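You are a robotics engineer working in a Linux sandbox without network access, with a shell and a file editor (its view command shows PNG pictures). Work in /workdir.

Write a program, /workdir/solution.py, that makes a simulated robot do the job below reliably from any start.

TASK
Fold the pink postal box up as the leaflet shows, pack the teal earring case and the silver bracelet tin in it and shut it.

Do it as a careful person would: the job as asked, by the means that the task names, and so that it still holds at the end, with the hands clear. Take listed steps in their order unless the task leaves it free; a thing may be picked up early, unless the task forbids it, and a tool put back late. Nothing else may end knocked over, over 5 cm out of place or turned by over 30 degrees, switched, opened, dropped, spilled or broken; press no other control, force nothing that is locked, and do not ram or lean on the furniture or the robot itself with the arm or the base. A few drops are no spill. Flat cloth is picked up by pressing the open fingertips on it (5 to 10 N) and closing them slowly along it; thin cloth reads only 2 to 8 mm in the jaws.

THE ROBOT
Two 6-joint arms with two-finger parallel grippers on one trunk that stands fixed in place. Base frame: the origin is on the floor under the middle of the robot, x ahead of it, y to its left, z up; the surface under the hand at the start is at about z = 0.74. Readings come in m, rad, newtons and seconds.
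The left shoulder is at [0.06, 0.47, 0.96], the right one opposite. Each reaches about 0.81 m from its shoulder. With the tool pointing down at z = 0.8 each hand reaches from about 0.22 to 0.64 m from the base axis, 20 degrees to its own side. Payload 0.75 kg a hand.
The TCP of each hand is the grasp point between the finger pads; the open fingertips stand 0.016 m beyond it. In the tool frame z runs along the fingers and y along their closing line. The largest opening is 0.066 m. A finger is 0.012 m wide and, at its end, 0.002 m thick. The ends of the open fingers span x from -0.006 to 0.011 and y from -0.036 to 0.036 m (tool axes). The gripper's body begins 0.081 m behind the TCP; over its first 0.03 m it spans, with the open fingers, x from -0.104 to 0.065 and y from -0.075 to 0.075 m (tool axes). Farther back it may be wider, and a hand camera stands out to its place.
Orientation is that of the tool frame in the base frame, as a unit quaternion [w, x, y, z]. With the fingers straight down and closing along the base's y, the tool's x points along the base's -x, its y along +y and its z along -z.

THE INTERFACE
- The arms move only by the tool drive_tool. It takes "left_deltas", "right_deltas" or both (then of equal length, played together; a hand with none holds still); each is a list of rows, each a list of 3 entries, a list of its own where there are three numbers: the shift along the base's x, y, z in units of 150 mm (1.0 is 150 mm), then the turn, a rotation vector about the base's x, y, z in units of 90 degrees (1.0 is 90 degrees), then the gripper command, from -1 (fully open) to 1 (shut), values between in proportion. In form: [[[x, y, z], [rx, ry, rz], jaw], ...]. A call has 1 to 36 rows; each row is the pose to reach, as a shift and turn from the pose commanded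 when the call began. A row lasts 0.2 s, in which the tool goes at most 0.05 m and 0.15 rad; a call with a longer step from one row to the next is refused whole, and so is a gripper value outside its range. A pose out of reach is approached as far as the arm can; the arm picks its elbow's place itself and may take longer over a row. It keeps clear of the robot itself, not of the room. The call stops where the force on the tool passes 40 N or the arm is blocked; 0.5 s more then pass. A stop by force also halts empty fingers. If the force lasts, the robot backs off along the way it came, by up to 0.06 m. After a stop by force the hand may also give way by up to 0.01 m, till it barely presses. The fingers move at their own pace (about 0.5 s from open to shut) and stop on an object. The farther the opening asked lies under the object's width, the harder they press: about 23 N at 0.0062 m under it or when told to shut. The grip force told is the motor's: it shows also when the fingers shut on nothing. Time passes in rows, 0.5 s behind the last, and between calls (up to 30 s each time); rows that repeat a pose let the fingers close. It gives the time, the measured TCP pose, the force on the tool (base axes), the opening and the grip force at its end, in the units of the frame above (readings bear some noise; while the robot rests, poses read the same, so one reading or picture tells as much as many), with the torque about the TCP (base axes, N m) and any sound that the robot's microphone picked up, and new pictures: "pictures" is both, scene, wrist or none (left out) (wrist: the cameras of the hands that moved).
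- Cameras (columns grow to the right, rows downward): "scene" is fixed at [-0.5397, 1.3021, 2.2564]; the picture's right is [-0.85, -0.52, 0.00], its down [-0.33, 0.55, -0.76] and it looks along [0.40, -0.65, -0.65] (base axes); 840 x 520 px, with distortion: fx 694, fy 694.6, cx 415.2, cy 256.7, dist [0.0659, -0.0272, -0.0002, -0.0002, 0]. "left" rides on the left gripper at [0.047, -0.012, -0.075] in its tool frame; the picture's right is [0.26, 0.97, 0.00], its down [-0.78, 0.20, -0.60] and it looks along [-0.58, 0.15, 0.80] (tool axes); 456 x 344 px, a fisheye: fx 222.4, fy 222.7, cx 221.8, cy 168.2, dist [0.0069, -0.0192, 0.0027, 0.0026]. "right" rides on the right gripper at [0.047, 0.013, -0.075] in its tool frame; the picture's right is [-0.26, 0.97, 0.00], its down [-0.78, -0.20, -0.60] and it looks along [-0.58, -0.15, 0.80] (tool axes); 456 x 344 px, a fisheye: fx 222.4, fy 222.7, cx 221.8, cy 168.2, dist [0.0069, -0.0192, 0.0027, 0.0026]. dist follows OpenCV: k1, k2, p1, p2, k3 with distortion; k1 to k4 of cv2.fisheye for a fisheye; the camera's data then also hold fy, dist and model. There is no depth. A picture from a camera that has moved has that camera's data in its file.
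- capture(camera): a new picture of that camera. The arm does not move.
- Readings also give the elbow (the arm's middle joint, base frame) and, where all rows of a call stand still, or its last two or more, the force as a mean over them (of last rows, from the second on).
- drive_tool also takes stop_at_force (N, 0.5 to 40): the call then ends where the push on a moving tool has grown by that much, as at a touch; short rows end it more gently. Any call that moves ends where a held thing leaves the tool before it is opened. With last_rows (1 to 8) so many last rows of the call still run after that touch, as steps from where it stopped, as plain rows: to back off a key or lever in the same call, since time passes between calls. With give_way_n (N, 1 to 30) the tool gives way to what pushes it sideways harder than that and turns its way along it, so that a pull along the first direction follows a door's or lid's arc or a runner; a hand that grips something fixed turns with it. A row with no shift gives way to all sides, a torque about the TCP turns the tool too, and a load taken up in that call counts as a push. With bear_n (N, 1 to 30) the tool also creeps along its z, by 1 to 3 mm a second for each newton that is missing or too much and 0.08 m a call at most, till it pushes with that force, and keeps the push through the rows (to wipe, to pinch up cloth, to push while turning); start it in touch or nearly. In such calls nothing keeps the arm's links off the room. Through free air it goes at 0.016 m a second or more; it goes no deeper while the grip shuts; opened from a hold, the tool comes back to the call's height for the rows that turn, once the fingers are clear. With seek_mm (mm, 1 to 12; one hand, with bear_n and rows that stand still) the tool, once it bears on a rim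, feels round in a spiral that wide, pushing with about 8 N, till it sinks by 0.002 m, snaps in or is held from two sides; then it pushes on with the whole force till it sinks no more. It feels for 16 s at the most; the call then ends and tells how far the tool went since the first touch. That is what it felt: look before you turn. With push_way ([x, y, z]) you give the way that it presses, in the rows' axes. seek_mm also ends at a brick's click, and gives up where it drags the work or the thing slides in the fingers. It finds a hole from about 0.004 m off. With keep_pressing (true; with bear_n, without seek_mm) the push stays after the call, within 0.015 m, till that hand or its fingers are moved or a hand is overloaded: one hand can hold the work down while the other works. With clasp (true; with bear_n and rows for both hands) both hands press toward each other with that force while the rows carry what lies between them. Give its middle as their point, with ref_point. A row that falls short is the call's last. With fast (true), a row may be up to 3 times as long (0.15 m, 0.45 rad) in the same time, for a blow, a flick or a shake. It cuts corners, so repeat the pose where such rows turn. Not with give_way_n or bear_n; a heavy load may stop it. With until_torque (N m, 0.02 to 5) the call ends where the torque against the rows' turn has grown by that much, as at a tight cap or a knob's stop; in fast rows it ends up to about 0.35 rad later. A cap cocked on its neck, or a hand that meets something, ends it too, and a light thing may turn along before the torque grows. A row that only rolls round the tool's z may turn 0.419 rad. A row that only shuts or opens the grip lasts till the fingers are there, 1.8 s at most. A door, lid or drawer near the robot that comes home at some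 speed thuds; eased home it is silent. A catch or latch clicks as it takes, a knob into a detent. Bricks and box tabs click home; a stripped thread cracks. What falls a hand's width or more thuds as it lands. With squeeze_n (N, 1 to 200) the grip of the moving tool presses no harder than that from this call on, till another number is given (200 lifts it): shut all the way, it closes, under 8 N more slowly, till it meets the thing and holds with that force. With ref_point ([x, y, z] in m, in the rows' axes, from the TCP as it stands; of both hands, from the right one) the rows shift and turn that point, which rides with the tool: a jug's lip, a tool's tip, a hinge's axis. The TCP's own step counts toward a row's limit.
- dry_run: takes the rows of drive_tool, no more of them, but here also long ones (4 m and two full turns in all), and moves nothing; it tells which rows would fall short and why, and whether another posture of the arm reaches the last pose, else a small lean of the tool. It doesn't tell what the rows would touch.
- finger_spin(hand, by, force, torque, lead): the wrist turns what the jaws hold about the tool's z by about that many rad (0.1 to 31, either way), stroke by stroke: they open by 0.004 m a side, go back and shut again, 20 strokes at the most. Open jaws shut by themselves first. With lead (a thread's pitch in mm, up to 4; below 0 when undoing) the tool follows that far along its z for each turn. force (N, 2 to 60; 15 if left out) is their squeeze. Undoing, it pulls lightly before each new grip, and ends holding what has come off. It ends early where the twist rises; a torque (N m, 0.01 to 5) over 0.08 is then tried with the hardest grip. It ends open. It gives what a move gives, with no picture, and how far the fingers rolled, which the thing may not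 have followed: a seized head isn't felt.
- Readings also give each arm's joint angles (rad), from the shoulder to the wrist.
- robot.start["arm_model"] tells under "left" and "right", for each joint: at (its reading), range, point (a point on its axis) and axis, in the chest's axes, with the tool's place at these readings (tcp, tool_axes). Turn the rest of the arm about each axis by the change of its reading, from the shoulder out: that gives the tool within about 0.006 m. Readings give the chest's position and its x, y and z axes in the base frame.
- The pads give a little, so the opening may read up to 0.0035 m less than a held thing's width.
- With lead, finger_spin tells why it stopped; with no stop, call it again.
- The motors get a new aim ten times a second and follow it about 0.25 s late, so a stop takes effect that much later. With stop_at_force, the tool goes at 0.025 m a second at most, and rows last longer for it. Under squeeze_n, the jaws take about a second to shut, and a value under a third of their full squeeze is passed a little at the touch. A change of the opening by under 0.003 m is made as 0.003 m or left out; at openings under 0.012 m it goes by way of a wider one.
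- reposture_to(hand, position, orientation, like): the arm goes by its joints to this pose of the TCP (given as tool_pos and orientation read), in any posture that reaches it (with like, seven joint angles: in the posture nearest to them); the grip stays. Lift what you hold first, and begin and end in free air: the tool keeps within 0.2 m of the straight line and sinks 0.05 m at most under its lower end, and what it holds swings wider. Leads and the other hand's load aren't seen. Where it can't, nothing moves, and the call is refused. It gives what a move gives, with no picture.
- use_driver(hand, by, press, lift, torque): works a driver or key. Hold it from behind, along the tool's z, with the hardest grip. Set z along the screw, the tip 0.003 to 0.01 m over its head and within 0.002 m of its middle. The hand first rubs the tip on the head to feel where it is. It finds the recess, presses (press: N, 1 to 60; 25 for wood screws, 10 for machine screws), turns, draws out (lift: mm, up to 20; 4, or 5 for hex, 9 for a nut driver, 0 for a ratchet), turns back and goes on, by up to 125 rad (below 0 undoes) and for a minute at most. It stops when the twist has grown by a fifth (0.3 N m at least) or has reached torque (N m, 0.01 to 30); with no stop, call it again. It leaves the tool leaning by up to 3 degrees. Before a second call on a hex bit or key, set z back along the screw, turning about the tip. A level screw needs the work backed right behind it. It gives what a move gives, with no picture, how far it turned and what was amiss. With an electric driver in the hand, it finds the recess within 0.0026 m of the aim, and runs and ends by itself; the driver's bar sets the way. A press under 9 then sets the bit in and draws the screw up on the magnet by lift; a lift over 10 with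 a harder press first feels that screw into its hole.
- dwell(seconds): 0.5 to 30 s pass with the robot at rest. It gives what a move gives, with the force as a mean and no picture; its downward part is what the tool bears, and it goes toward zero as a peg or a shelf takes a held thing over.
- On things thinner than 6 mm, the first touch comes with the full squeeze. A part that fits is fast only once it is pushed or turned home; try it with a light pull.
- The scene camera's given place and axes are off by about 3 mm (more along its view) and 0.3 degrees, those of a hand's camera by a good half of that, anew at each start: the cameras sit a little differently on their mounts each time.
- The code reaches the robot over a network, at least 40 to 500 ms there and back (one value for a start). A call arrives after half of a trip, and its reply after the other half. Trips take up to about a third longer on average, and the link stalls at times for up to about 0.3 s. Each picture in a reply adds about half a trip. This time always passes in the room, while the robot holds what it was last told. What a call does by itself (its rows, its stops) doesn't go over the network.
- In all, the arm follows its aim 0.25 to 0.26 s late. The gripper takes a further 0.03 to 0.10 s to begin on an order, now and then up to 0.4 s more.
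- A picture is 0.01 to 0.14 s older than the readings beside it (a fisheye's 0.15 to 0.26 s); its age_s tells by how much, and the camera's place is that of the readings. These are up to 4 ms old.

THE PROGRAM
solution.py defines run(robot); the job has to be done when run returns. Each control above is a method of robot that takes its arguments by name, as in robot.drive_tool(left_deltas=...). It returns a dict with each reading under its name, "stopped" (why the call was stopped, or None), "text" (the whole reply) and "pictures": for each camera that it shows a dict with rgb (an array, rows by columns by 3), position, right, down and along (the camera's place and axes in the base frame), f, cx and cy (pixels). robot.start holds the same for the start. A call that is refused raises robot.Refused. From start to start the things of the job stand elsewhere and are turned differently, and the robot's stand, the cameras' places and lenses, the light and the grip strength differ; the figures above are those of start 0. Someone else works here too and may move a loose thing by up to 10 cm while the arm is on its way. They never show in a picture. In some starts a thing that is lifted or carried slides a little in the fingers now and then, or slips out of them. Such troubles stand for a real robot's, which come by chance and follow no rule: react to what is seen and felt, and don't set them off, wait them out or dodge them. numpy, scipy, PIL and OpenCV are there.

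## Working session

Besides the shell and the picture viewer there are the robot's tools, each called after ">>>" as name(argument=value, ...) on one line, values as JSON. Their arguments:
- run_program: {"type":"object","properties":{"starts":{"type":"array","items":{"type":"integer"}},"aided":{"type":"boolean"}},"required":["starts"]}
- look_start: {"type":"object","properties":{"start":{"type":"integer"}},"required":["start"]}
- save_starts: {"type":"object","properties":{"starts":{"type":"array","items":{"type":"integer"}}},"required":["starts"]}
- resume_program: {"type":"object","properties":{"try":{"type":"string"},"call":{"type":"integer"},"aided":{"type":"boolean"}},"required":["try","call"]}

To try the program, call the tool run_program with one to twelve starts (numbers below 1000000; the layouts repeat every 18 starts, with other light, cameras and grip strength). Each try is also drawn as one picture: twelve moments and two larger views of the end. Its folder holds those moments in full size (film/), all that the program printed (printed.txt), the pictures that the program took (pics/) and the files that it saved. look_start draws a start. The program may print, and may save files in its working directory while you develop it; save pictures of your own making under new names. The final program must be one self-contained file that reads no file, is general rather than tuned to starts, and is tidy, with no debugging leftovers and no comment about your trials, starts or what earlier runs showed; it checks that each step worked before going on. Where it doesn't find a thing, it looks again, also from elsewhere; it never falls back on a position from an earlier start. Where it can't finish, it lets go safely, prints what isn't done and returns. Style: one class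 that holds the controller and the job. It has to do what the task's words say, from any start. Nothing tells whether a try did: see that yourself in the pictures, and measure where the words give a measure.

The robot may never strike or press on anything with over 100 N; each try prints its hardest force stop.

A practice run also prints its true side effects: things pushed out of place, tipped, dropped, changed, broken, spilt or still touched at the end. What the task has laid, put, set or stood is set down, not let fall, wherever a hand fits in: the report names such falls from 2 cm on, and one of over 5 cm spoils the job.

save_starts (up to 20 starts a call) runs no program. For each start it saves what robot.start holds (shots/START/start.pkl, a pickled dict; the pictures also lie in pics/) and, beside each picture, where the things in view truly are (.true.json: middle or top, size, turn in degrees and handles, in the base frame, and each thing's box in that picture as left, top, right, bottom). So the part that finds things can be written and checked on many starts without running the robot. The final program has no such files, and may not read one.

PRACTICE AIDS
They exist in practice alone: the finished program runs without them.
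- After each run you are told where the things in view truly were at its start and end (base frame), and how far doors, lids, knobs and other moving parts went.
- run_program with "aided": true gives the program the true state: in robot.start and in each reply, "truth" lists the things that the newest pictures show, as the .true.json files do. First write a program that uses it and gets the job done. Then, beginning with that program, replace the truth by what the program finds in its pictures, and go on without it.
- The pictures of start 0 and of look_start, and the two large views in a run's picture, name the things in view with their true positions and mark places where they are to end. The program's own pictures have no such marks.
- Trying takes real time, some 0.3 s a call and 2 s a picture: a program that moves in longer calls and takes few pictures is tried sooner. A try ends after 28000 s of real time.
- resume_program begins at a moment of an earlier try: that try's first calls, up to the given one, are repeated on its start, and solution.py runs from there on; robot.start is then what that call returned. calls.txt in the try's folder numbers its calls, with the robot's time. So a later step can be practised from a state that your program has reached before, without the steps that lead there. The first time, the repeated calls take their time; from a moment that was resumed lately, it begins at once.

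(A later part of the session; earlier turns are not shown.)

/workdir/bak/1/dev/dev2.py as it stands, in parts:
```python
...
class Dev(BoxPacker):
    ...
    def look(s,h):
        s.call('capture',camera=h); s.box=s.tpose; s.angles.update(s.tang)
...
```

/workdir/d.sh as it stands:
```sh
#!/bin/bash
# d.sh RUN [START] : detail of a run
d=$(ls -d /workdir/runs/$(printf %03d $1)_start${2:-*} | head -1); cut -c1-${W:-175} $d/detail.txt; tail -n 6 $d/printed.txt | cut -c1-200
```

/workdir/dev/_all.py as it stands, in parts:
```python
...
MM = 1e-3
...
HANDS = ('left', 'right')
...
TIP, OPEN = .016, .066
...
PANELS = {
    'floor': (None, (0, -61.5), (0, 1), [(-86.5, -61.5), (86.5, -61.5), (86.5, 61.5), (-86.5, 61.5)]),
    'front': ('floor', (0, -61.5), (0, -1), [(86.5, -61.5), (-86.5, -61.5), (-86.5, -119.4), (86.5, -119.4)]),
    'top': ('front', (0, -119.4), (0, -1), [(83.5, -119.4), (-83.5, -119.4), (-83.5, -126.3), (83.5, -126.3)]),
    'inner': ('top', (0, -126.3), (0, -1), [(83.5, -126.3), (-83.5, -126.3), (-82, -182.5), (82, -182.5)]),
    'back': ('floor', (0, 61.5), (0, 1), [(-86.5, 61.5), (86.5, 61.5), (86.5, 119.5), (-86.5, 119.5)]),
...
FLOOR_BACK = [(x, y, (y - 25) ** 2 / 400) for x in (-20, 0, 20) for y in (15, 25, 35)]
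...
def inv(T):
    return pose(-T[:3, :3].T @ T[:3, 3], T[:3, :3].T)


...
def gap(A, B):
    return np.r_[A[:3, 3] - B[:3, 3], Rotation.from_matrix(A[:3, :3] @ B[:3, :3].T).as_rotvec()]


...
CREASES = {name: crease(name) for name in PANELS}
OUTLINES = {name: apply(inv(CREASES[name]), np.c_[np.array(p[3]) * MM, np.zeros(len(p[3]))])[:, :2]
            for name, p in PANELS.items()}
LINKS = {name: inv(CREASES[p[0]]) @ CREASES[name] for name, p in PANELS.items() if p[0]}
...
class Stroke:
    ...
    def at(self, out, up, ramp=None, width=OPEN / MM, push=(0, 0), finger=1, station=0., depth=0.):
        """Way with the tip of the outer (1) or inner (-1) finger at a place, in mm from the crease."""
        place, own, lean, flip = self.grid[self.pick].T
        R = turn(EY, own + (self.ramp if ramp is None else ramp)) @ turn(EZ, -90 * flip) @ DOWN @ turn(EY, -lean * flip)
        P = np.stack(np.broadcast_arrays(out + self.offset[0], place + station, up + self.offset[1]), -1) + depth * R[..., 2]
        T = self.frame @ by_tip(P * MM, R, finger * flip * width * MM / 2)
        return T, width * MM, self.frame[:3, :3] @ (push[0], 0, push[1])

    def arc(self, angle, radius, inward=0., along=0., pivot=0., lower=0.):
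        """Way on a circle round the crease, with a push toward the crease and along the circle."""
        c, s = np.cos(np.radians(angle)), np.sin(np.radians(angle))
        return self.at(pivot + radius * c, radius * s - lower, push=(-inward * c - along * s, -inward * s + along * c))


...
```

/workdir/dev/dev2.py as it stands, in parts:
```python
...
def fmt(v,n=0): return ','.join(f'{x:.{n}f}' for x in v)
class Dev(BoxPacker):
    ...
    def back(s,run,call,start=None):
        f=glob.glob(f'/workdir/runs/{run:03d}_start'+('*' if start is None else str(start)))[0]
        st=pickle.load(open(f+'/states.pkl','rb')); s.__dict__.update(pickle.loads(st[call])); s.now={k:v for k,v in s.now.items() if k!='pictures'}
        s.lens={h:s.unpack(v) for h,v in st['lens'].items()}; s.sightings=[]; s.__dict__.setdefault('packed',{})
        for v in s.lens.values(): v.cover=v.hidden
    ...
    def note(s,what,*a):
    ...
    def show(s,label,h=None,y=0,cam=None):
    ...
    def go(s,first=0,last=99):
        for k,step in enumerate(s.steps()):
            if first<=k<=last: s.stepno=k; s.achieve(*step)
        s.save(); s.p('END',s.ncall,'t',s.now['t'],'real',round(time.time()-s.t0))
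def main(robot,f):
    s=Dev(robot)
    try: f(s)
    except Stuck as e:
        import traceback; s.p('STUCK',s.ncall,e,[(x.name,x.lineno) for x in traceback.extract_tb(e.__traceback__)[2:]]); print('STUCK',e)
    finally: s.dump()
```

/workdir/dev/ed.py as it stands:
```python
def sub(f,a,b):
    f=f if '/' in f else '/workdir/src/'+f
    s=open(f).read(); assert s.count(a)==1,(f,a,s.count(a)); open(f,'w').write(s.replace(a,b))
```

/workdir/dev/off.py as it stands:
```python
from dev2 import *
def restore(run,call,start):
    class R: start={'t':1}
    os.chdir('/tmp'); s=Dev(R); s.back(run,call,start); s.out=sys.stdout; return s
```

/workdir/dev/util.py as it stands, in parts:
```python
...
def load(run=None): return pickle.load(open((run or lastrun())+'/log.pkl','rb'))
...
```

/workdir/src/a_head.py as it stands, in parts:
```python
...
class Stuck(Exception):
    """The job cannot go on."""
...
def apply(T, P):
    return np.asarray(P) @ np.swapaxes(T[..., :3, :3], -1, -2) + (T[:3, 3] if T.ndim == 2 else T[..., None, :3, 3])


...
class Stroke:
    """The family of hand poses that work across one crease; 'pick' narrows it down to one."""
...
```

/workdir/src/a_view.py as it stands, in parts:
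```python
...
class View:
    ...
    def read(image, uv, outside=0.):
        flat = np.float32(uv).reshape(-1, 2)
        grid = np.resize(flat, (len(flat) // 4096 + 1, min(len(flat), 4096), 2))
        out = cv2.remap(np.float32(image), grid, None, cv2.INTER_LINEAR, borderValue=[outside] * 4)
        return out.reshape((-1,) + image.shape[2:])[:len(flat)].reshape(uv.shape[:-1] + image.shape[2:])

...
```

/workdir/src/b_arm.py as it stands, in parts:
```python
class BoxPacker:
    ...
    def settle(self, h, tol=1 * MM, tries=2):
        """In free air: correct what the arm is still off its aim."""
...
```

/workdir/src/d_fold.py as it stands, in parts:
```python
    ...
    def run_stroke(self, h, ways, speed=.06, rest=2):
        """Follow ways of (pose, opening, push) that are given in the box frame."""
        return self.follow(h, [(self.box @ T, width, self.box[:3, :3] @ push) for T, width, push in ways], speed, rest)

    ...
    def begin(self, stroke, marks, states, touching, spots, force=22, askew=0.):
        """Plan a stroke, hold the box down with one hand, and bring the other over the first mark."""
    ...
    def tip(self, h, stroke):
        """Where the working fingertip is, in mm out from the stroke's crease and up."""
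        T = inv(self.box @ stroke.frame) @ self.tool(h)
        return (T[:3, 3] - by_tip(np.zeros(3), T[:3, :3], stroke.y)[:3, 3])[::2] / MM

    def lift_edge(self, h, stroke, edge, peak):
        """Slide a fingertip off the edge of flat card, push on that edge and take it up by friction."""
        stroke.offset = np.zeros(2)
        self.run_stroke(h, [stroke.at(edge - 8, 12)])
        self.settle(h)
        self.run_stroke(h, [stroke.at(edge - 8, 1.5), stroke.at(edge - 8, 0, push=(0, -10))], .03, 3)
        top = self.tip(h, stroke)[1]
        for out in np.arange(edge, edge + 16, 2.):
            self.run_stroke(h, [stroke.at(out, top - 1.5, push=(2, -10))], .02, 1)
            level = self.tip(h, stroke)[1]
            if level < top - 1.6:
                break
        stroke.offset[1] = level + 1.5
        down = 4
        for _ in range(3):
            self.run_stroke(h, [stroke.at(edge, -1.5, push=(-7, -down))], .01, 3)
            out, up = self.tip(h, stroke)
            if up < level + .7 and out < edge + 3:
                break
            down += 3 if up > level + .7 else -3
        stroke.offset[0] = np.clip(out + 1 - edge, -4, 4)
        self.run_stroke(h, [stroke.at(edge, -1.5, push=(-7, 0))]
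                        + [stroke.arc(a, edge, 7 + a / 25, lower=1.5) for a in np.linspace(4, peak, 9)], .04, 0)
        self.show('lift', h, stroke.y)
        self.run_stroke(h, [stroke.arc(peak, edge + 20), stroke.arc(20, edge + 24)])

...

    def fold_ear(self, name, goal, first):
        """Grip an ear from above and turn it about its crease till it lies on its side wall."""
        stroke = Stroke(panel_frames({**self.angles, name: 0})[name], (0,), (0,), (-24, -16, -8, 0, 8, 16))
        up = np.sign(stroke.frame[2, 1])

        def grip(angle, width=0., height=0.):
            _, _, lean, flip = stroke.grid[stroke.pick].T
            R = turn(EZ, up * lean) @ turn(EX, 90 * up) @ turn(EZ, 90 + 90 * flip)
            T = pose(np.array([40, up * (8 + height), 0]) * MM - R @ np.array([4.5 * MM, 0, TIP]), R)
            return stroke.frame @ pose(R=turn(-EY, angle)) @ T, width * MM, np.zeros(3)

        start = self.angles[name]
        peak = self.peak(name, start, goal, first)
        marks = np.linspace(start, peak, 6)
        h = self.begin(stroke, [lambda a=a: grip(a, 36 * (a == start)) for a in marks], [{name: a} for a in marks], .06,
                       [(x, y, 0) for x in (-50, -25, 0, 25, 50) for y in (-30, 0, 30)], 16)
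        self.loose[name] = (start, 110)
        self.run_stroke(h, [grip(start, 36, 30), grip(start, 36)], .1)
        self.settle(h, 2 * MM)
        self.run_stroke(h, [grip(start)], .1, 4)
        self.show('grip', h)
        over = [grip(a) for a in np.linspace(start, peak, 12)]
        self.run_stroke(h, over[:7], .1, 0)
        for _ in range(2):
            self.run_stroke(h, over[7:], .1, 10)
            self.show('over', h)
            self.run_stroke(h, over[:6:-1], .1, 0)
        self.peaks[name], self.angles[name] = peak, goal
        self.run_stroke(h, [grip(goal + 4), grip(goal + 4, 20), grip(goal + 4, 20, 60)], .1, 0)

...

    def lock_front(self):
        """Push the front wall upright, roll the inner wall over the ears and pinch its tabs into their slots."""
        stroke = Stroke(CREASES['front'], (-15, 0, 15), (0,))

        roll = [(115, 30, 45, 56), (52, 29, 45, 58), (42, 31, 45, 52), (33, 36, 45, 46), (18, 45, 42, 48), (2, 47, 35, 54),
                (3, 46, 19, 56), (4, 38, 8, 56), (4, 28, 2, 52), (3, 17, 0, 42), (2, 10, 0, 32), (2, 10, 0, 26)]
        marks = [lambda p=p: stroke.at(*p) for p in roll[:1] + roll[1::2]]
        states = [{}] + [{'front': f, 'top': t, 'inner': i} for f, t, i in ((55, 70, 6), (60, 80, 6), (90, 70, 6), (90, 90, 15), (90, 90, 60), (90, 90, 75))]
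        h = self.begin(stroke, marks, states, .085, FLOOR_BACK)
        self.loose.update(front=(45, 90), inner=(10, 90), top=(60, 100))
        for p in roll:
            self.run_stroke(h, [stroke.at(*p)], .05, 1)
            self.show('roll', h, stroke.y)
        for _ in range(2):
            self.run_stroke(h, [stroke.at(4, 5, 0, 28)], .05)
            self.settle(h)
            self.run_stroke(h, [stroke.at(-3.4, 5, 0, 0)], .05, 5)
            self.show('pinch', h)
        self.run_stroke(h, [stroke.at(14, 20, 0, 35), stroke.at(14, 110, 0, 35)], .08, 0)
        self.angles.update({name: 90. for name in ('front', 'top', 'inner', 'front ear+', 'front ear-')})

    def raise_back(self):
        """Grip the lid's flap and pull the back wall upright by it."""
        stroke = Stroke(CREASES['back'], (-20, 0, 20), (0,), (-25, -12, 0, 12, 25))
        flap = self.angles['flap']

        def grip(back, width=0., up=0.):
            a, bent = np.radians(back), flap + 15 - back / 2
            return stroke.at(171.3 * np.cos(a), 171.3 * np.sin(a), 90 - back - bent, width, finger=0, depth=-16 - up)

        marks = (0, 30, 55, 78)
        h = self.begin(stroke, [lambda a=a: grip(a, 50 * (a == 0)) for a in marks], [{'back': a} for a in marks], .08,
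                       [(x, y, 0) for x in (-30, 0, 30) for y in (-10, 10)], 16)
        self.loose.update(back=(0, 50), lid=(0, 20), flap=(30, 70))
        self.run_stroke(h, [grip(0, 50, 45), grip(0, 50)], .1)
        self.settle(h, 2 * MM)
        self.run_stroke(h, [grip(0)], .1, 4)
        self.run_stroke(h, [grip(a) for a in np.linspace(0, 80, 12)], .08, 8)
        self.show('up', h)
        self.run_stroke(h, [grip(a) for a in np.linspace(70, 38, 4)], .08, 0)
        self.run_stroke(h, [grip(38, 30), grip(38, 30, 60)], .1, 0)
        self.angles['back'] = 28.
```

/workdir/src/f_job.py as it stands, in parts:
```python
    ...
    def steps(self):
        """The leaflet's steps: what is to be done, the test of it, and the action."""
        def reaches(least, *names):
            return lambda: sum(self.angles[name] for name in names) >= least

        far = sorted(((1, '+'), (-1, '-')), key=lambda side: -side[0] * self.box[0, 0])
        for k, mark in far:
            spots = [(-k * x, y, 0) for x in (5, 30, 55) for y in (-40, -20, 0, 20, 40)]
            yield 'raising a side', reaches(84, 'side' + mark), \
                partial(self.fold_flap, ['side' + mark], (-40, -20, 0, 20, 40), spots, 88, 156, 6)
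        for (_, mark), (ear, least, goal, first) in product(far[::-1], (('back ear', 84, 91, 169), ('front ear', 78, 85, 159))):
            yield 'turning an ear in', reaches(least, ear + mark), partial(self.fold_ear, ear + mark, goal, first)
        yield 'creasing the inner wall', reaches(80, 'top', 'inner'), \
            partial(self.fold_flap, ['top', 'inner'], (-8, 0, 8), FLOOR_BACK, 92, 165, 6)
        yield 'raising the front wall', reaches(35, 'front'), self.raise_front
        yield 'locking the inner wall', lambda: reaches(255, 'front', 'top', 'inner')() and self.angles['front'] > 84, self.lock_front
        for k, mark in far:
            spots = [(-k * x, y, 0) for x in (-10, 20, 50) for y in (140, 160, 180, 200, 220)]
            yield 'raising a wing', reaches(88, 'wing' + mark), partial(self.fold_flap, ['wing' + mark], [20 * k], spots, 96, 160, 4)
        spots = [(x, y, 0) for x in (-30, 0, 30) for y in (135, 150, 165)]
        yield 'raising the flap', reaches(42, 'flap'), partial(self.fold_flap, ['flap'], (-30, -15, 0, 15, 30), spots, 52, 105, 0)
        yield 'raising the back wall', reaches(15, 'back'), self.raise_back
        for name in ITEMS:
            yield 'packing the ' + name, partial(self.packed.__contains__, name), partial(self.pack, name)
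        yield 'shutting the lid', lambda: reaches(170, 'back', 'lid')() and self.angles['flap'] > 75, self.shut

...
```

```bash
cd /workdir; cp -r src bak/5; PYTHONPATH=dev python3 - <<'E'
from ed import sub
import re
s=open('src/d_fold.py').read()
a=s.index('    def lift_edge'); b=s.index('    def fold_ear')
s=s[:a]+'''    def lift_edge(self, h, stroke, edge, peak, room, force):
        """Set a fingertip down beside the edge of flat card, push on that edge and take it up by friction."""
        stroke.offset = np.zeros(2)
        self.run_stroke(h, [stroke.at(edge + room, 8)])
        self.settle(h)
        self.run_stroke(h, [stroke.at(edge + room, -1.5), stroke.at(edge + room, -1.5, push=(0, -4))], .02, 3)
        stroke.offset[1] = np.clip(self.tip(h, stroke)[1] + 1.5, -2.5, 2.5)
        self.run_stroke(h, [stroke.at(edge, -1.5, push=(-force, -2))], .01, 3)
        stroke.offset[0] = np.clip(self.tip(h, stroke)[0] + 1 - edge, -4, 4)
        self.note('edge', stroke.offset.round(1), force)
        self.run_stroke(h, [stroke.arc(a, edge, force + a / 30, min(a / 6, 2.2), 1.5) for a in np.linspace(0, peak, 16)], .04, 0)
        self.show('lift', h, stroke.y)
        self.run_stroke(h, [stroke.arc(peak, edge + 20), stroke.arc(20, edge + 24)])

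    def fold_flap(self, names, stations, spots, goal, first):
        """Fold a flap over so far that it springs back to the goal; it may bend at two creases that lie close."""
        frame = CREASES[names[0]].copy()
        frame[:3, 3] = np.mean([CREASES[name][:3, 3] for name in names], 0)
        length = (OUTLINES[names[-1]][:, 0].max() + np.linalg.norm((CREASES[names[-1]] - frame)[:3, 3])) / MM

        def bent():
            return sum(self.angles[name] for name in names)

        stroke, peak = Stroke(frame, stations, (10, 17, 3)), self.peak(names[0], bent(), goal, first)
        angles = np.maximum([0, 45, 90, (90 + peak) / 2, peak], bent() - 22)
        h = self.begin(stroke, [lambda a=a: stroke.arc(a, length - 12 * (a > angles[0])) for a in angles],
                       [{names[0]: max(a, bent())} for a in angles], .08, spots, 26, len(stations) > 1)
        for room, force in ((5, 9), (8, 12), (5, 7), (7, 10)):
            if bent() < 12:
                self.loose[names[0]], self.angles[names[0]] = (0, 60), 30.
                self.lift_edge(h, stroke, length, 55 + 20 * len(names), room, force + len(names) - 1)
                self.look(h)
        if bent() < 12:
            raise Stuck('the flap does not come up')
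        low = max(bent() - 22, 3)
        self.loose.update({name: (0, 110) for name in names})
        self.loose.update({name: (-45, 0) for name in LINKS if PANELS[name][0] == names[0] and 'ear' in name})
        self.run_stroke(h, [stroke.arc(low, length + 12)])
        self.run_stroke(h, [stroke.arc(low, length - 4), stroke.arc(low + 9, length - 13), stroke.arc(low + 27, length - 16)], .04, 0)
        over, lead = [stroke.arc(a, length - 12) for a in np.linspace(max(50, low + 30), peak, 8)], 0
        self.run_stroke(h, over, .08, 6)
        for _ in range(4):
            out, up = self.tip(h, stroke) - stroke.offset
            reached = np.degrees(np.arctan2(up, out)) % 360 + 1.5
            self.note('reached', round(reached), round(lead))
            self.show('over', h, stroke.y)
            if reached > peak - 1.5 or lead == 14:
                break
            lead = min(lead + peak - reached, 14)
            self.run_stroke(h, [stroke.arc(peak + lead, length - 12)], .08, 6)
        self.peaks[names[0]], self.angles[names[0]] = reached, goal
        self.run_stroke(h, over[::-1] + [stroke.arc(50, length + 20), stroke.arc(70, length + 60)], .12, 0)

'''+s[b:]
a=s.index('    def lock_front'); b=s.index('    def raise_back')
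s=s[:a]+'''    def roll_front(self):
        """Push the front wall upright, roll the inner wall over the ears and pinch it toward the slots."""
        stroke = Stroke(CREASES['front'], (-15, 0, 15), (0,))
        roll = [(115, 30, 45, 56), (52, 29, 45, 58), (42, 31, 45, 52), (33, 36, 45, 46), (18, 45, 42, 48), (2, 47, 35, 54),
                (3, 46, 19, 56), (4, 38, 8, 56), (4, 28, 2, 52), (3, 17, 0, 42), (2, 10, 0, 32), (2, 10, 0, 26)]
        marks = [lambda p=p: stroke.at(*p) for p in roll[:1] + roll[1::2]]
        states = [{}] + [{'front': f, 'top': t, 'inner': i} for f, t, i in ((55, 70, 6), (60, 80, 6), (90, 70, 6), (90, 90, 15), (90, 90, 60), (90, 90, 75))]
        h = self.begin(stroke, marks, states, .085, FLOOR_BACK)
        self.loose.update(front=(45, 90), inner=(10, 90), top=(60, 100))
        for p in roll:
            self.run_stroke(h, [stroke.at(*p)], .05, 1)
            self.show('roll', h, stroke.y)
        self.angles.update({name: 90. for name in ('front', 'top', 'inner', 'front ear+', 'front ear-')})
        self.pinch_tabs(h, stroke)

    def pinch_tabs(self, h, stroke):
        """Pinch the inner wall to the front wall and press on its top, till both tabs are heard to click home."""
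        for height, force in ((5, 0), (5, 12), (28, 20)):
            if self.clicks < 2:
                self.run_stroke(h, [stroke.at(4, height, 0, 28)], .05)
                self.settle(h)
                self.run_stroke(h, [stroke.at(-3.4, height, 0, 0)], .05, 5)
                self.show('pinch', h)
                self.run_stroke(h, [stroke.at(8, height, 0, 24)], .05, 0)
            if self.clicks < 2 and force:
                self.run_stroke(h, [stroke.at(8, 66, 0, 24), stroke.at(-5, 66, 0, 0)])
                self.settle(h)
                self.run_stroke(h, [stroke.at(-5, 60, 0, 0), stroke.at(-5, 59, 0, 0, (0, -force))], .02, 4)
                self.show('press', h)
                self.run_stroke(h, [stroke.at(-5, 68, 0, 0), stroke.at(10, 68, 0, 28)], rest=0)
        self.run_stroke(h, [stroke.at(10, 68, 0, 28), stroke.at(14, 110, 0, 35)], .08, 0)

    def lock_front(self):
        stroke = Stroke(CREASES['front'], (-15, 0, 15), (0,))
        h = self.begin(stroke, [lambda: stroke.at(8, 45, 0, 28), lambda: stroke.at(4, 5, 0, 28)], [{}, {}], .085, FLOOR_BACK)
        self.loose.update(front=(45, 90), inner=(10, 90), top=(60, 100))
        self.pinch_tabs(h, stroke)

'''+s[b:]
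open('src/d_fold.py','w').write(s)
sub('f_job.py',"spots, 88, 156, 6)","spots, 89, 153)")
sub('f_job.py',"reaches(84, 'side' + mark)","reaches(84.5, 'side' + mark)")
sub('f_job.py',"(('back ear', 84, 91, 169), ('front ear', 78, 85, 159))","(('back ear', 82, 90, 163), ('front ear', 78, 85, 155))")
sub('f_job.py',"FLOOR_BACK, 92, 165, 6)","FLOOR_BACK, 92, 168)")
sub('f_job.py',"spots, 96, 160, 4)","spots, 95, 163)")
sub('f_job.py',"spots, 52, 105, 0)","spots, 52, 104)")
sub('f_job.py',"""        yield 'locking the inner wall', lambda: reaches(255, 'front', 'top', 'inner')() and self.angles['front'] > 84, self.lock_front
""","""        rolled = reaches(255, 'front', 'top', 'inner')
        yield 'locking the inner wall', lambda: rolled() and self.clicks > 1, lambda: self.lock_front() if rolled() else self.roll_front()
""")
E
cat > solution.py <<'E'
import sys; sys.path.insert(0,'/workdir/dev')
from dev2 import *
def job(s):
    s.back(62,493,1); s.quiet=('over','pinch','press','lift'); s.go(8,15)
def run(robot): main(robot,job)
E
cd dev; python3 -c "
from off import *
s=restore(62,493,1); print(s.clicks, s.angles)"; python3 -m pyflakes /tmp/_all_*.py 2>/dev/null | tail -3
```

```text
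0 {'front': np.float64(88.36346170949122), 'top': 90, 'inner': np.float64(89.49276379598456), 'back': 0.0, 'lid': 0.0, 'flap': 0.0, 'side+': np.float64(87.71888206596311), 'front ear+': np.float64(91.32226773294325), 'back ear+': np.float64(85.57049742993242), 'wing+': 0.0, 'side-': np.float64(89.64667311749386), 'front ear-': np.float64(90.7932071799347), 'back ear-': np.float64(86.47656238447634), 'wing-': 0.0}
```

>>> resume_program(try="062_start1", call=493, aided=true)

```text
start 1: the program ran to its end; ended at 2058 s after 394 calls; force stops 2, the hardest at 48 N; side effects: none; picture: runs/067_start1/film.png
truly, at the start (base frame, m): pink postal box middle [0.433, 0.057, 0.741], turned -162.0 degrees; teal earring case middle [0.404, -0.387, 0.757], turned 26.0 degrees; pink postal box inside top [0.433, 0.056, 0.743], turned -162.0 degrees; silver bracelet tin middle [0.373, -0.303, 0.757], turned 20.0 degrees; pink postal box right side middle [0.323, 0.022, 0.741], turned to -0.0 degrees (shut 90.0, open 0.0); pink postal box right front ear middle [0.296, 0.105, 0.741], turned to -0.0 degrees (shut 90.0, open 0.0); pink postal box front wall middle [0.405, 0.144, 0.741], turned to -0.0 degrees (shut 90.0, open 0.0); pink postal box right back ear middle [0.349, -0.061, 0.741], turned to 0.0 degrees (shut 90.0, open 0.0); pink postal box wall top middle [0.395, 0.175, 0.741], turned to -0.0 degrees (shut 90.0, open 0.0); pink postal box back wall middle [0.46, -0.029, 0.741], turned to -0.0 degrees (shut 90.0, open 0.0); grey order pad middle [0.388, -0.345, 0.744], turned 20.0 degrees; pink postal box inner wall middle [0.386, 0.205, 0.741], turned to -0.0 degrees (shut 90.0, open 0.0); pink postal box left side middle [0.543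, 0.092, 0.741], turned to -0.0 degrees (shut 90.0, open 0.0); pink postal box right lid wing middle [0.389, -0.145, 0.741], turned to 0.0 degrees (shut 90.0, open 0.0); pink postal box left front ear middle [0.516, 0.176, 0.741], turned to -0.0 degrees (shut 90.0, open 0.0); pink postal box lid middle [0.486, -0.111, 0.741], turned to -0.0 degrees (shut 90.0, open 0.0)
truly, at the end (base frame, m): pink postal box right lid wing middle [0.224, 0.099, 0.776], turned to 101.8 degrees (shut 90.0, open 0.0); pink postal box right side middle [0.214, 0.099, 0.771], turned to 89.8 degrees (shut 90.0, open 0.0); pink postal box left lid wing middle [0.364, 0.175, 0.775], turned to 93.2 degrees (shut 90.0, open 0.0); pink postal box left side middle [0.366, 0.182, 0.771], turned to 89.8 degrees (shut 90.0, open 0.0); pink postal box lid middle [0.294, 0.135, 0.796], turned to 95.3 degrees (shut 90.0, open 0.0); pink postal box wall top middle [0.262, 0.192, 0.8], turned to 84.9 degrees (shut 90.0, open 0.0); pink postal box back wall middle [0.32, 0.086, 0.771], turned to 88.0 degrees (shut 90.0, open 0.0); pink postal box inner wall middle [0.264, 0.189, 0.771], turned to 94.4 degrees (shut 90.0, open 0.0); pink postal box lid flap middle [0.266, 0.185, 0.768], turned to 84.5 degrees (shut 90.0, open 0.0); pink postal box front wall middle [0.261, 0.195, 0.771], turned to 89.5 degrees (shut 90.0, open 0.0)
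truly, parts that move: pink postal box right side turns from 90 (shut) to 0 (open) degrees: -0 at the start, -0 to 91.4 on the way, 89.8 at the end; pink postal box right front ear turns from 90 (shut) to 0 (open) degrees: -0 at the start, -0 to 114.7 on the way, 89.6 at the end; pink postal box front wall turns from 90 (shut) to 0 (open) degrees: -0 at the start, -0.1 to 90.7 on the way, 89.5 at the end; pink postal box right back ear turns from 90 (shut) to 0 (open) degrees: 0 at the start, 0 to 90.1 on the way, 89.5 at the end; pink postal box wall top turns from 90 (shut) to 0 (open) degrees: -0 at the start, -0.8 to 155.4 on the way, 84.9 at the end; pink postal box back wall turns from 90 (shut) to 0 (open) degrees: -0 at the start, -0.4 to 90.5 on the way, 88 at the end; pink postal box inner wall turns from 90 (shut) to 0 (open) degrees: -0 at the start, -9.2 to 110.5 on the way, 94.4 at the end; pink postal box left side turns from 90 (shut) to 0 (open) degrees: -0 at the start, -0 to 90.4 on the way, 89.8 at the end
locking the inner wall: stopped in row 3 (left hand): the force on the tool passed its limit at 43 N (the readings are from after the stop); the commanded pose is now the measured one
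locking the inner wall: stopped in row 3 (left hand): the force on the tool passed its limit at 48 N (the readings are from after the stop); the commanded pose is now the measured one
shutting the lid: the box cannot be made out
looking at the box: the box cannot be made out
looking at the box: the box cannot be made out
```

```bash
cd /workdir; ./d.sh 67
```

```text
== locking the inner wall #493 t=1160 real=0
plan left 1.6 at 0.39,0.04,221
  stroke -15,0,-45,-1 hold 19,15 z -0.4,0.0,-0.9
  look #495 r sh 0.87 n 149 err -0,-1,-1,-0.0 
  look #499 l sh 0.90 n 82 err -4,-1,-1,0.1 
    pinch #504 box -4,-3,-1,0.5 s+=88 eF+=90 front=90 top=70 inner=110 s-=90 eF-=90 | l -18.2,-59.8,4.6 F 1,5,0 w8
    pinch #510 box -5,-3,-1,0.6 top=71 inner=109 | l -18.9,-59.8,4.1 F -1,5,-1 w8
    press #515 box -5,-1,-1,-0.1 s+=90 eF+=96 front=58 top=56 inner=62 eF-=90 | l -20.2,-57.6,59.4 F 2,-6,13 w0
   >> 519 stopped in row 3 (left hand): the force on the tool passed its limit at 43 N (the readings are from after the stop); the commanded pose is now the mea
RECOVER 519 None []
  inspect #527  sh 0.90 n 474 err -3,-2,0,0.4 front=51(52) top=90(49)! inner=26(65)! eF+=92(86)! eF-=90(85)!
== locking the inner wall #527 t=1230 real=44
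plan left 2.3 at 0.38,0.04,221
  stroke -15,0,-30,1 hold -4,36 z -0.1,-0.7,-0.7
  look #528 r sh 0.78 n 91 err -2,-2,2,1.7 
  look #531 l sh 0.76 n 95 err -1,-4,1,0.3 
    pinch #546 box -1,-5,1,0.3 s+=88 eF+=90 front=90 top=71 inner=109 s-=88 eF-=90 | l -17.0,-59.7,8.0 F -3,9,0 w8
    pinch #552 box -1,-5,1,0.3  | l -15.3,-59.7,6.5 F 1,7,1 w8
    press #558 box -1,-5,1,0.3 front=89 top=60 inner=65 | l -17.2,-68.9,54.0 F 1,-2,5 w0
   >> 561 stopped in row 3 (left hand): the force on the tool passed its limit at 48 N (the readings are from after the stop); the commanded pose is now the mea
RECOVER 561 None []
  inspect #570  sh 0.92 n 432 err -3,-1,0,0.3 front=51(51) top=90(59)! inner=25(56)! eF+=90(85)! eF-=90(85)!
== locking the inner wall #570 t=1306 real=97
plan left 2.9 at 0.39,0.04,221
  stroke -15,0,-30,1 hold -0,24 z -0.1,-0.7,-0.7
  look #571 r sh 0.79 n 137 err -2,-2,2,0.1 
  look #574 l sh 0.81 n 101 err -1,-5,1,-0.0 
    pinch #590 box -2,-5,1,0.0 front=90 top=71 inner=109 | l -16.7,-59.6,7.8 F -2,10,0 w8
   >> 591 heard: click, click
wary #597 side+ 4 88
wary #597 front ear+ 0 91
  inspect #597  sh 0.90 n 560 err -3,-1,0,0.2 front=89(90) top=90(81)! inner=89(99)!
== raising a wing #597 t=1360 real=138
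slide #597 left 0.0 by -0.00,0.06,-36
  look #599 l sh 0.93 n 65 err -3,-1,-0,0.2 
  inspect #609  sh 0.85 n 547 err -1,-2,0,0.3 top=90(82)! inner=89(98)!
plan right 0.6 at 0.38,0.09,185
  stroke -20,10,-30,-1 hold 50,141 z 0.1,0.4,-0.9
  look #611 l sh 0.79 n 48 err -0,-5,0,0.2 
  look #614 r sh 0.85 n 100 err -3,-3,-1,0.7 
edge #617 [-3.1 -0.3] 9
    lift  #619 box 1,-6,-1,4.0 top=82 inner=98 w-=62 | r -108.5,194.1,43.3 F -16,-4,5 w66
  look #621 r sh 0.77 n 101 err -2,-2,1,0.8 w-=29(28)
reached #624 158 0
    over  #625 box -2,-2,1,0.8 w-=158 | r -53.0,196.6,14.8 F -1,2,1 w66
reached #626 170 5
    over  #627 box -2,-2,1,0.8 w-=170 | r -49.5,196.7,8.7 F 1,2,-1 w66
  inspect #633  sh 0.87 n 621 err -1,-2,0,0.1 top=90(82)! inner=89(98)! eF+=92(90) eF-=93(90) w-=94(94)
== raising a wing #633 t=1450 real=190
plan right 1.8 at 0.39,0.09,181
  stroke 20,3,45,1 hold -46,142 z -0.2,0.3,-0.9
  look #635 l sh 0.85 n 62 err -1,-2,-1,0.3 
  look #640 r sh 0.81 n 109 err -2,-3,2,-0.1 
edge #644 [ 1.3 -1.4] 9
    lift  #646 box -4,-3,2,-0.7 w+=75 w-=94 | r 92.5,200.4,36.5 F 8,2,4 w66
  look #648 r sh 0.78 n 115 err -3,-2,4,-0.5 w+=36(36)
reached #651 163 0
    over  #652 box -4,-2,4,-0.5 w+=159 | r 48.0,190.4,13.9 F 1,-2,-0 w66
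wary #658 front 0 89
wary #658 top 0 90
wary #658 inner 0 90
  inspect #658  sh 0.82 n 575 err -2,-3,0,0.2 top=90(82)! inner=90(97)! eF+=92(90) w+=84(86) eF-=93(90)
== raising a wing #658 t=1510 real=230
plan right 1.9 at 0.38,0.09,182
  stroke 20,3,45,1 hold 10,141 z 0.1,0.4,-0.9
  look #661 l sh 0.85 n 80 err -1,-5,-1,0.4 
  look #666 r sh 0.84 n 92 err -3,-3,1,1.1 
reached #669 173 0
    over  #670 box -3,-3,1,1.1 w+=172 | r 36.8,188.8,7.7 F -2,-1,3 w66
reached #671 174 6
    over  #672 box -3,-3,1,1.1  | r 35.3,186.8,7.7 F -1,-2,8 w66
reached #673 174 12
    over  #674 box -3,-3,1,1.1  | r 35.2,185.3,7.7 F 2,0,10 w66
reached #675 174 14
    over  #676 box -3,-3,1,1.1  | r 35.0,183.4,7.6 F 2,-0,10 w66
  inspect #682  sh 0.88 n 666 err -1,-2,0,0.4 top=90(82)! inner=90(97)! eF+=92(90) w+=103(103) eF-=93(90)
== raising the flap #682 t=1576 real=268
plan right 3.5 at 0.38,0.09,182
  stroke 15,10,30,-1 hold 29,135 z -0.3,0.2,-0.9
  look #684 l sh 0.82 n 105 err -0,-4,-0,0.5 
  look #689 r sh 0.87 n 101 err 1,-1,0,0.6 
edge #694 [-3.6  0.1] 9
    lift  #696 box -5,5,0,-1.9 w+=103 flap=54 | r -16.4,260.2,40.6 F 14,19,11 w66
  look #698 r sh 0.95 n 52 err -1,-0,-1,0.3 flap=23(23)
reached #701 94 0
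    over  #702 box -1,0,-1,0.1 flap=97 | r -17.6,227.8,35.2 F 0,3,-1 w66
reached #703 106 10
    over  #704 box -1,0,-1,0.1 flap=108 | r -18.5,221.0,34.3 F -1,2,-0 w66
  inspect #710  sh 0.88 n 526 err -1,-3,0,0.4 top=90(82)! inner=90(97)! flap=56(57) eF+=92(90) eF-=93(90)
== raising the back wall #710 t=1637 real=308
slide #710 left 0.0 by -0.02,-0.03,36
  look #712 l sh 0.93 n 47 err -2,-2,-0,0.2 
  inspect #721  sh 0.88 n 640 err -3,-2,0,0.3 top=90(82)! inner=89(97)! eF+=93(90) eF-=94(90)
plan right 0.2 at 0.35,0.07,220
  stroke -20,0,-12,-1 hold -30,-10 z 0.2,0.1,-1.0
  look #722 l sh 0.80 n 158 err -1,-1,-0,0.3 
  look #727 r sh 0.86 n 154 err -2,-0,-1,0.4 
wary #740 front 0 89
wary #740 top 0 90
wary #740 inner 0 89
  inspect #740  sh 0.80 n 638 err -2,-2,0,0.2 top=90(82)! inner=89(97)! back=29(31) lid=3(0) flap=51(52) eF+=93(90) eF-=94(90)!
== packing the earring case #740 t=1712 real=350
  locate #741 case 0.69 at 0.407,-0.386 err 3,1,0
  locate #741  tin 0.68 at 0.377,-0.301 err 4,2,-20
plan right 1.5 at 0.35,0.07,220
pack #741 right True 20 0 0.0 1.4925174714935776
  locate #743 case 0.78 at 0.406,-0.387 err 2,-0,0
  look #752 r sh 0.80 n 185 err -5,-1,0,0.6 
  locate #759 case 0.70 at 0.387,0.093 err 2,3,2
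wary #764 side- 17 87
  inspect #764  sh 0.83 n 599 err -3,-1,0,0.1 top=90(82)! inner=89(97)! lid=3(0) eF+=94(90)! eF-=94(90)!
== packing the bracelet tin #764 t=1777 real=383
  locate #765  tin 0.66 at 0.377,-0.301 err 4,2,-20
plan right 1.9 at 0.35,0.07,220
pack #765 right True -10 0 0.0 1.9068956572846847
  locate #767  tin 0.77 at 0.377,-0.300 err 4,3,-20
  look #772 r sh 0.82 n 140 err -4,-0,-1,0.1 
  locate #779  tin 0.72 at 0.333,0.043 err 3,2,-15
  inspect #783  sh 0.89 n 583 err -3,1,0,0.2 top=90(82)! inner=89(97)! eF+=94(90)! eB+=86(84) eF-=94(90)!
== shutting the lid #783 t=1825 real=407
plan right 0.6 at 0.36,0.07,220
shut #783 right [  0.   0. -15.  -1.] [  0.   0. -30.   1.]
  look #784 l sh 0.91 n 217 err -2,0,1,-0.2 
  inspect #800  sh 0.15 n 63 err -4,78,0,0.6 top=90(83)! inner=89(97)! back=84(60)! lid=46(18)! flap=53(52) eF+=94(90)! eB+=87(89) eF-=94(90)!
  inspect #802  sh 0.28 n 92 err -37,122,0,-38.4 top=90(83)! inner=89(97)! back=97(60)! lid=51(18)! flap=55(52) eF+=94(90)! eB+=87(89) eF-=94(90)!
  inspect #804  sh 0.15 n 61 err -4,88,0,1.3 top=90(83)! inner=89(97)! back=89(60)! lid=43(18)! flap=49(52) eF+=94(90)! eB+=86(89) eF-=94(90)!
RECOVER 804 None []
  inspect #812  sh 0.37 n 128 err -2,17,0,0.2 top=90(83)! inner=89(97)! back=113(36)! lid=63(14)! flap=50(58)! eF+=94(90)! eB+=86(89) eF-=94(90)!
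  inspect #816  sh 0.22 n 142 err -12,89,0,15.0 top=90(83)! inner=89(97)! back=118(36)! lid=50(14)! flap=42(58)! eF+=94(90)! eB+=86(89) eF-=94(90)!
  inspect #821  sh 0.13 n 72 err -15,103,0,13.7 top=90(83)! inner=89(97)! back=95(36)! lid=65(14)! flap=51(58)! eF+=94(90)! eF-=94(90)!
RECOVER 821 None []
  inspect #827  sh 0.15 n 38 err 42,70,0,-11.3 top=90(83)! inner=89(97)! back=102(31)! lid=61(10)! flap=40(48)! eF+=94(90)! eB+=86(89) eF-=94(90)!
  inspect #831  sh 0.14 n 73 err 8,141,0,-31.4 top=90(83)! inner=89(97)! back=81(35)! lid=60(11)! flap=61(50)! eF+=94(90)! eB+=86(89) eF-=94(90)!
  inspect #835  sh 0.41 n 133 err -2,28,0,0.5 top=90(83)! inner=89(97)! back=108(35)! lid=68(11)! flap=59(50)! eF+=94(90)! eB+=86(89) eF-=94(90)!
RECOVER 835 None []
  inspect #843  sh 0.39 n 290 err -2,16,0,0.1 top=90(83)! inner=89(97)! back=114(35)! lid=69(11)! flap=57(50)! eF+=94(90)! eB+=86(89) eF-=94(90)!
wary #847 back 173 18
wary #847 lid 563 12
  inspect #847  sh 0.89 n 619 err -2,-3,0,0.5 top=90(83)! inner=89(97)! back=34(35) lid=12(11) flap=48(50) eF+=94(90)! eF-=94(90)!
== shutting the lid #847 t=1970 real=495
plan right 0.5 at 0.29,0.13,208
shut #847 right [ 0.  0.  0. -1.] [  0.   0. -30.   1.]
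  look #848 l sh 0.88 n 210 err -2,-0,1,-0.2 
  inspect #864  sh 0.78 n 144 err -2,0,0,0.3 top=90(83)! inner=89(97)! back=90(90) lid=44(43) flap=51(50) eF+=94(90)! eF-=94(90)!
wary #878 front 0 90
wary #878 top 23 53
  inspect #878  sh 0.66 n 195 err -1,-1,0,0.4 top=90(83)! inner=52(97)! back=87(88) lid=76(74) flap=98(99) eF+=94(90)! eF-=94(90)!
  inspect #887  sh 0.91 n 336 err -2,-1,0,0.4 top=90(85)! inner=52(94)! back=88(88) lid=93(95) flap=86(84) eF+=94(90)! eF-=94(90)!
END 887 t 2058.1 real 549
locking the inner wall: stopped in row 3 (left hand): the force on the tool passed its limit at 43 N (the readings are from after the stop); the commanded pose is now the measured one
locking the inner wall: stopped in row 3 (left hand): the force on the tool passed its limit at 48 N (the readings are from after the stop); the commanded pose is now the measured one
shutting the lid: the box cannot be made out
looking at the box: the box cannot be made out
looking at the box: the box cannot be made out
```

View /workdir/runs/067_start1/film.png

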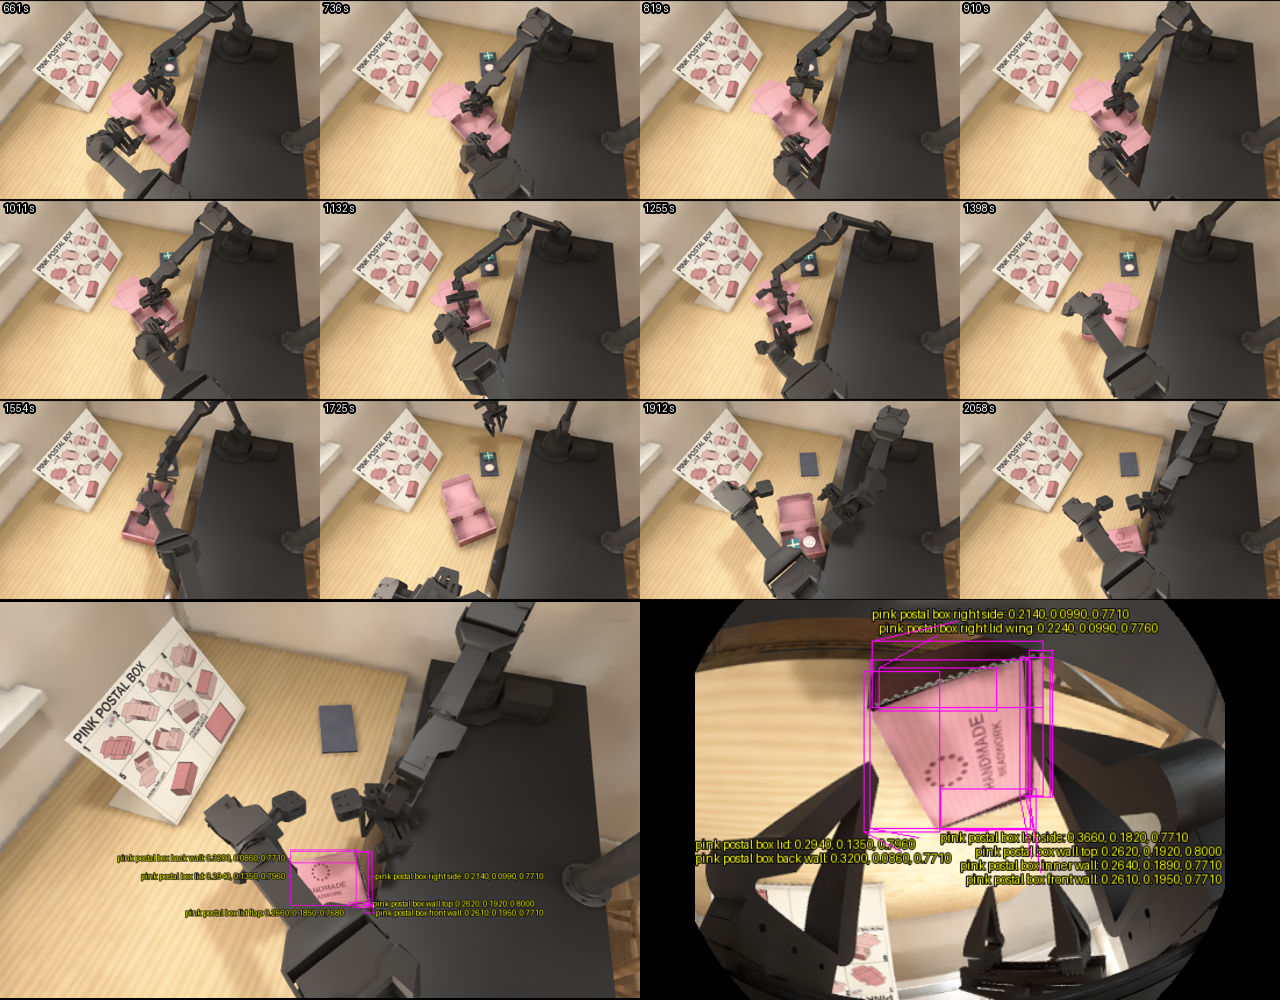

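```bash
cd /workdir/dev; cat > tq.py <<'E'
from dev2 import *
import util
log,_=util.load(glob.glob(f'/workdir/runs/{int(sys.argv[1]):03d}_start{sys.argv[2]}')[0]); a,b=int(sys.argv[3]),int(sys.argv[4]); names=sys.argv[5].split(','); hs=[h for h in HANDS if h[0] in sys.argv[6]]
for name,_,r,d in log[1:]:
    if a<=d['n']<=b and name!='capture':
        txt=f"{d['n']} t{r.get('t',0):.1f} "+' '.join(f"{d['tang'].get(k,0):.1f}" for k in names)+' box '+fmt(gap(inv(d['box'])@d['tpose'],np.eye(4))[:2]*1e3)
        for h in hs:
            T=inv(d['box'])@d['tool'][h]; txt+=f" | {h[0]} {fmt(apply(T,[(4.5-5.5*np.tanh(8*T[2,0]))*MM,0,TIP])*1e3,1)} w{r[h+'_grip_width']*1e3:.0f} F {fmt(d['box'][:3,:3].T@r[h+'_contact_force'])}"
        print(txt, 'CLICK'*('click' in r['text']))
E
python3 tq.py 67 1 500 516 front,top,inner l; python3 tq.py 67 1 538 558 front,top,inner l; python3 tq.py 67 1 584 593 front,top,inner l; python3 tq.py 62 1 472 486 front,top,inner l; python3 tq.py 62 1 496 501 front,top,inner l; grep -n click ../runs/054_start3/detail.txt
```

```text
500 t1187.3 89.8 69.6 108.6 box 4,1 | l -14.3,-51.5,3.8 w28 F -1,-0,2 
501 t1188.5 89.8 69.6 108.6 box 4,1 | l -14.9,-52.7,3.5 w28 F 0,-0,-1 
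502 t1189.7 89.8 69.6 108.5 box 4,2 | l -14.5,-53.3,4.8 w28 F 1,-2,-2 
503 t1191.8 90.0 69.6 110.5 box 4,3 | l -14.6,-56.9,5.1 w8 F 1,5,0 
505 t1193.4 89.9 69.3 109.4 box 4,2 | l -14.0,-57.4,5.4 w24 F 1,-2,-1 
506 t1194.6 89.9 69.3 109.4 box 4,2 | l -15.4,-53.2,7.0 w28 F 1,-6,1 
507 t1195.8 89.9 69.4 109.4 box 4,2 | l -16.1,-49.9,6.9 w28 F -0,1,-1 
508 t1196.9 89.9 69.4 109.3 box 4,2 | l -15.1,-51.0,6.0 w28 F -1,3,-1 
509 t1198.9 90.0 71.0 109.2 box 5,3 | l -14.9,-56.3,4.6 w8 F -1,5,-1 
511 t1200.6 89.9 69.4 109.2 box 5,3 | l -14.7,-56.8,4.9 w24 F 2,-2,-0 
512 t1203.2 51.7 53.9 60.9 box 5,1 | l -14.4,-57.8,65.3 w0 F 1,-2,-1 
513 t1204.3 51.7 53.9 60.9 box 5,1 | l -14.8,-55.9,67.4 w0 F 0,-0,-1 
514 t1206.3 57.8 55.8 62.4 box 5,1 | l -15.0,-56.3,59.9 w0 F 2,-6,13 
516 t1207.7 52.4 55.6 62.2 box 5,1 | l -13.3,-57.3,68.5 w28 F -2,9,-4 
538 t1257.4 83.0 49.2 61.0 box 1,4 | l -16.6,-39.4,54.8 w56 F 1,-10,2 
539 t1258.6 81.8 52.2 64.2 box 1,4 | l -16.5,-38.3,43.5 w56 F 1,-9,3 
540 t1259.8 84.4 57.8 71.7 box 1,4 | l -16.9,-38.8,32.0 w52 F 1,-9,3 
541 t1261.0 87.2 70.3 75.3 box 1,4 | l -16.2,-42.8,19.6 w42 F 1,-8,4 
542 t1262.0 88.5 79.2 79.1 box 1,4 | l -15.8,-46.8,11.2 w32 F -0,1,3 
543 t1263.0 88.9 81.8 83.7 box 1,4 | l -15.9,-50.6,9.7 w26 F -2,11,-5 
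544 t1264.2 88.9 82.7 83.2 box 1,4 | l -15.5,-51.5,6.2 w29 F 0,2,-1 
545 t1266.2 89.9 71.3 108.8 box 1,5 | l -16.0,-55.1,6.7 w8 F -3,9,0 
547 t1267.9 89.9 69.4 109.2 box 1,5 | l -16.0,-56.6,6.8 w24 F 2,-6,0 
548 t1269.0 89.9 69.4 109.2 box 1,5 | l -15.3,-53.1,7.1 w28 F 0,-5,0 
549 t1270.2 89.9 69.4 109.1 box 1,5 | l -15.4,-49.4,6.0 w28 F 0,-1,-0 
550 t1271.4 89.9 69.4 109.1 box 1,5 | l -14.4,-52.3,5.4 w28 F -0,-2,-1 
551 t1273.4 89.9 70.9 109.2 box 1,5 | l -14.3,-55.0,5.2 w8 F 1,7,1 
553 t1275.0 89.8 69.4 109.2 box 1,5 | l -14.1,-57.3,6.2 w24 F 1,-3,0 
554 t1277.6 89.8 69.4 109.2 box 1,5 | l -15.0,-57.3,65.5 w0 F -0,2,-2 
555 t1278.8 89.8 69.4 109.2 box 1,5 | l -15.1,-55.3,67.2 w0 F -1,7,-1 
556 t1280.0 89.8 69.4 109.1 box 1,5 | l -14.6,-58.6,67.7 w0 F -1,2,-2 
557 t1282.0 89.0 59.9 64.9 box 1,5 | l -16.1,-64.1,52.7 w0 F 1,-2,5 
584 t1339.3 87.9 71.7 75.0 box 1,5 | l -16.3,-42.3,18.4 w42 F 1,-10,2 
585 t1340.3 88.6 79.7 80.2 box 1,5 | l -15.7,-47.2,10.2 w32 F 0,-1,3 
586 t1341.3 88.9 80.2 85.5 box 1,5 | l -15.0,-50.0,9.9 w26 F -2,11,-5 
587 t1342.5 88.8 80.3 85.0 box 1,5 | l -15.5,-50.3,6.5 w29 F 0,-3,-0 
588 t1343.7 88.9 80.4 85.3 box 1,5 | l -15.4,-50.7,6.1 w29 F 1,1,-1 
589 t1345.7 89.9 71.2 109.0 box 2,5 | l -15.1,-54.7,6.9 w8 F -2,10,0 
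591 t1346.8 89.6 80.6 98.6 box 2,5 | l -14.8,-57.2,6.6 w24 F 0,-3,-0 CLICK
592 t1349.3 89.6 80.6 98.6 box 2,5 | l -15.5,-58.9,111.5 w36 F 1,-2,-4 
593 t1351.5 89.6 80.6 98.6 box 4,6 | l -15.5,-58.4,112.5 w36 F 1,-2,-4 
472 t1128.2 90.6 88.1 15.5 box 2,-0 | l -14.7,-37.2,46.2 w57 F 1,-9,6 
473 t1129.4 90.6 80.4 35.9 box 2,-0 | l -14.6,-37.7,39.3 w52 F -1,-11,12 
474 t1130.6 90.5 98.4 40.9 box 2,0 | l -14.1,-42.7,22.0 w42 F 0,-8,6 
475 t1131.9 90.4 98.1 55.9 box 2,1 | l -13.0,-48.2,14.4 w33 F 1,-4,1 
476 t1132.7 90.4 98.4 56.4 box 2,1 | l -13.6,-47.7,11.8 w33 F -0,-1,5 
477 t1133.6 90.4 98.4 57.3 box 2,1 | l -13.8,-48.2,10.6 w33 F 1,-4,4 
478 t1134.4 90.4 98.4 57.3 box 2,1 | l -13.8,-48.2,10.5 w33 F 1,-3,5 
479 t1135.4 90.0 97.3 61.9 box 2,1 | l -13.8,-49.3,10.7 w28 F -1,11,-4 
480 t1136.5 89.7 97.3 62.3 box 2,1 | l -13.9,-49.5,10.5 w27 F 1,-5,5 
481 t1137.7 89.6 97.3 62.3 box 2,1 | l -13.9,-49.4,10.4 w27 F 2,-5,7 
482 t1138.9 89.6 97.4 62.3 box 2,1 | l -13.9,-49.4,9.8 w27 F 1,-5,9 
483 t1140.9 89.1 78.1 91.1 box 2,1 | l -14.1,-53.8,10.2 w18 F -1,2,10 
484 t1142.3 89.0 77.8 91.5 box 2,1 | l -14.9,-56.5,4.1 w27 F -2,-5,9 
485 t1143.5 89.0 77.9 91.4 box 2,1 | l -15.6,-49.1,5.0 w28 F -1,-0,3 
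486 t1144.7 89.0 78.0 91.2 box 2,1 | l -15.0,-50.9,5.5 w28 F -1,1,1 
496 t1174.9 89.8 69.6 108.9 box 3,1 | l 0.9,-61.9,21.6 w40 F 0,-4,-0 
497 t1176.1 89.8 69.6 108.9 box 3,1 | l 1.4,-57.0,26.6 w40 F 1,4,-2 
498 t1177.7 89.8 77.1 103.2 box 3,4 | l 1.1,-56.6,26.8 w8 F 0,6,0 
499 t1180.6 89.8 77.0 103.3 box 12,-43 | l -23.3,-92.7,28.5 w8 F 1,5,-2 
500 t1182.8 89.6 80.5 98.7 box -2,5 | l -1.3,-55.3,100.6 w40 F -1,2,-1 CLICK
501 t1190.0 89.6 80.5 98.7 box -2,5 | l -71.2,-4.5,132.8 w66 F 2,-1,-1 
189:   >> 324 heard: click, click
```

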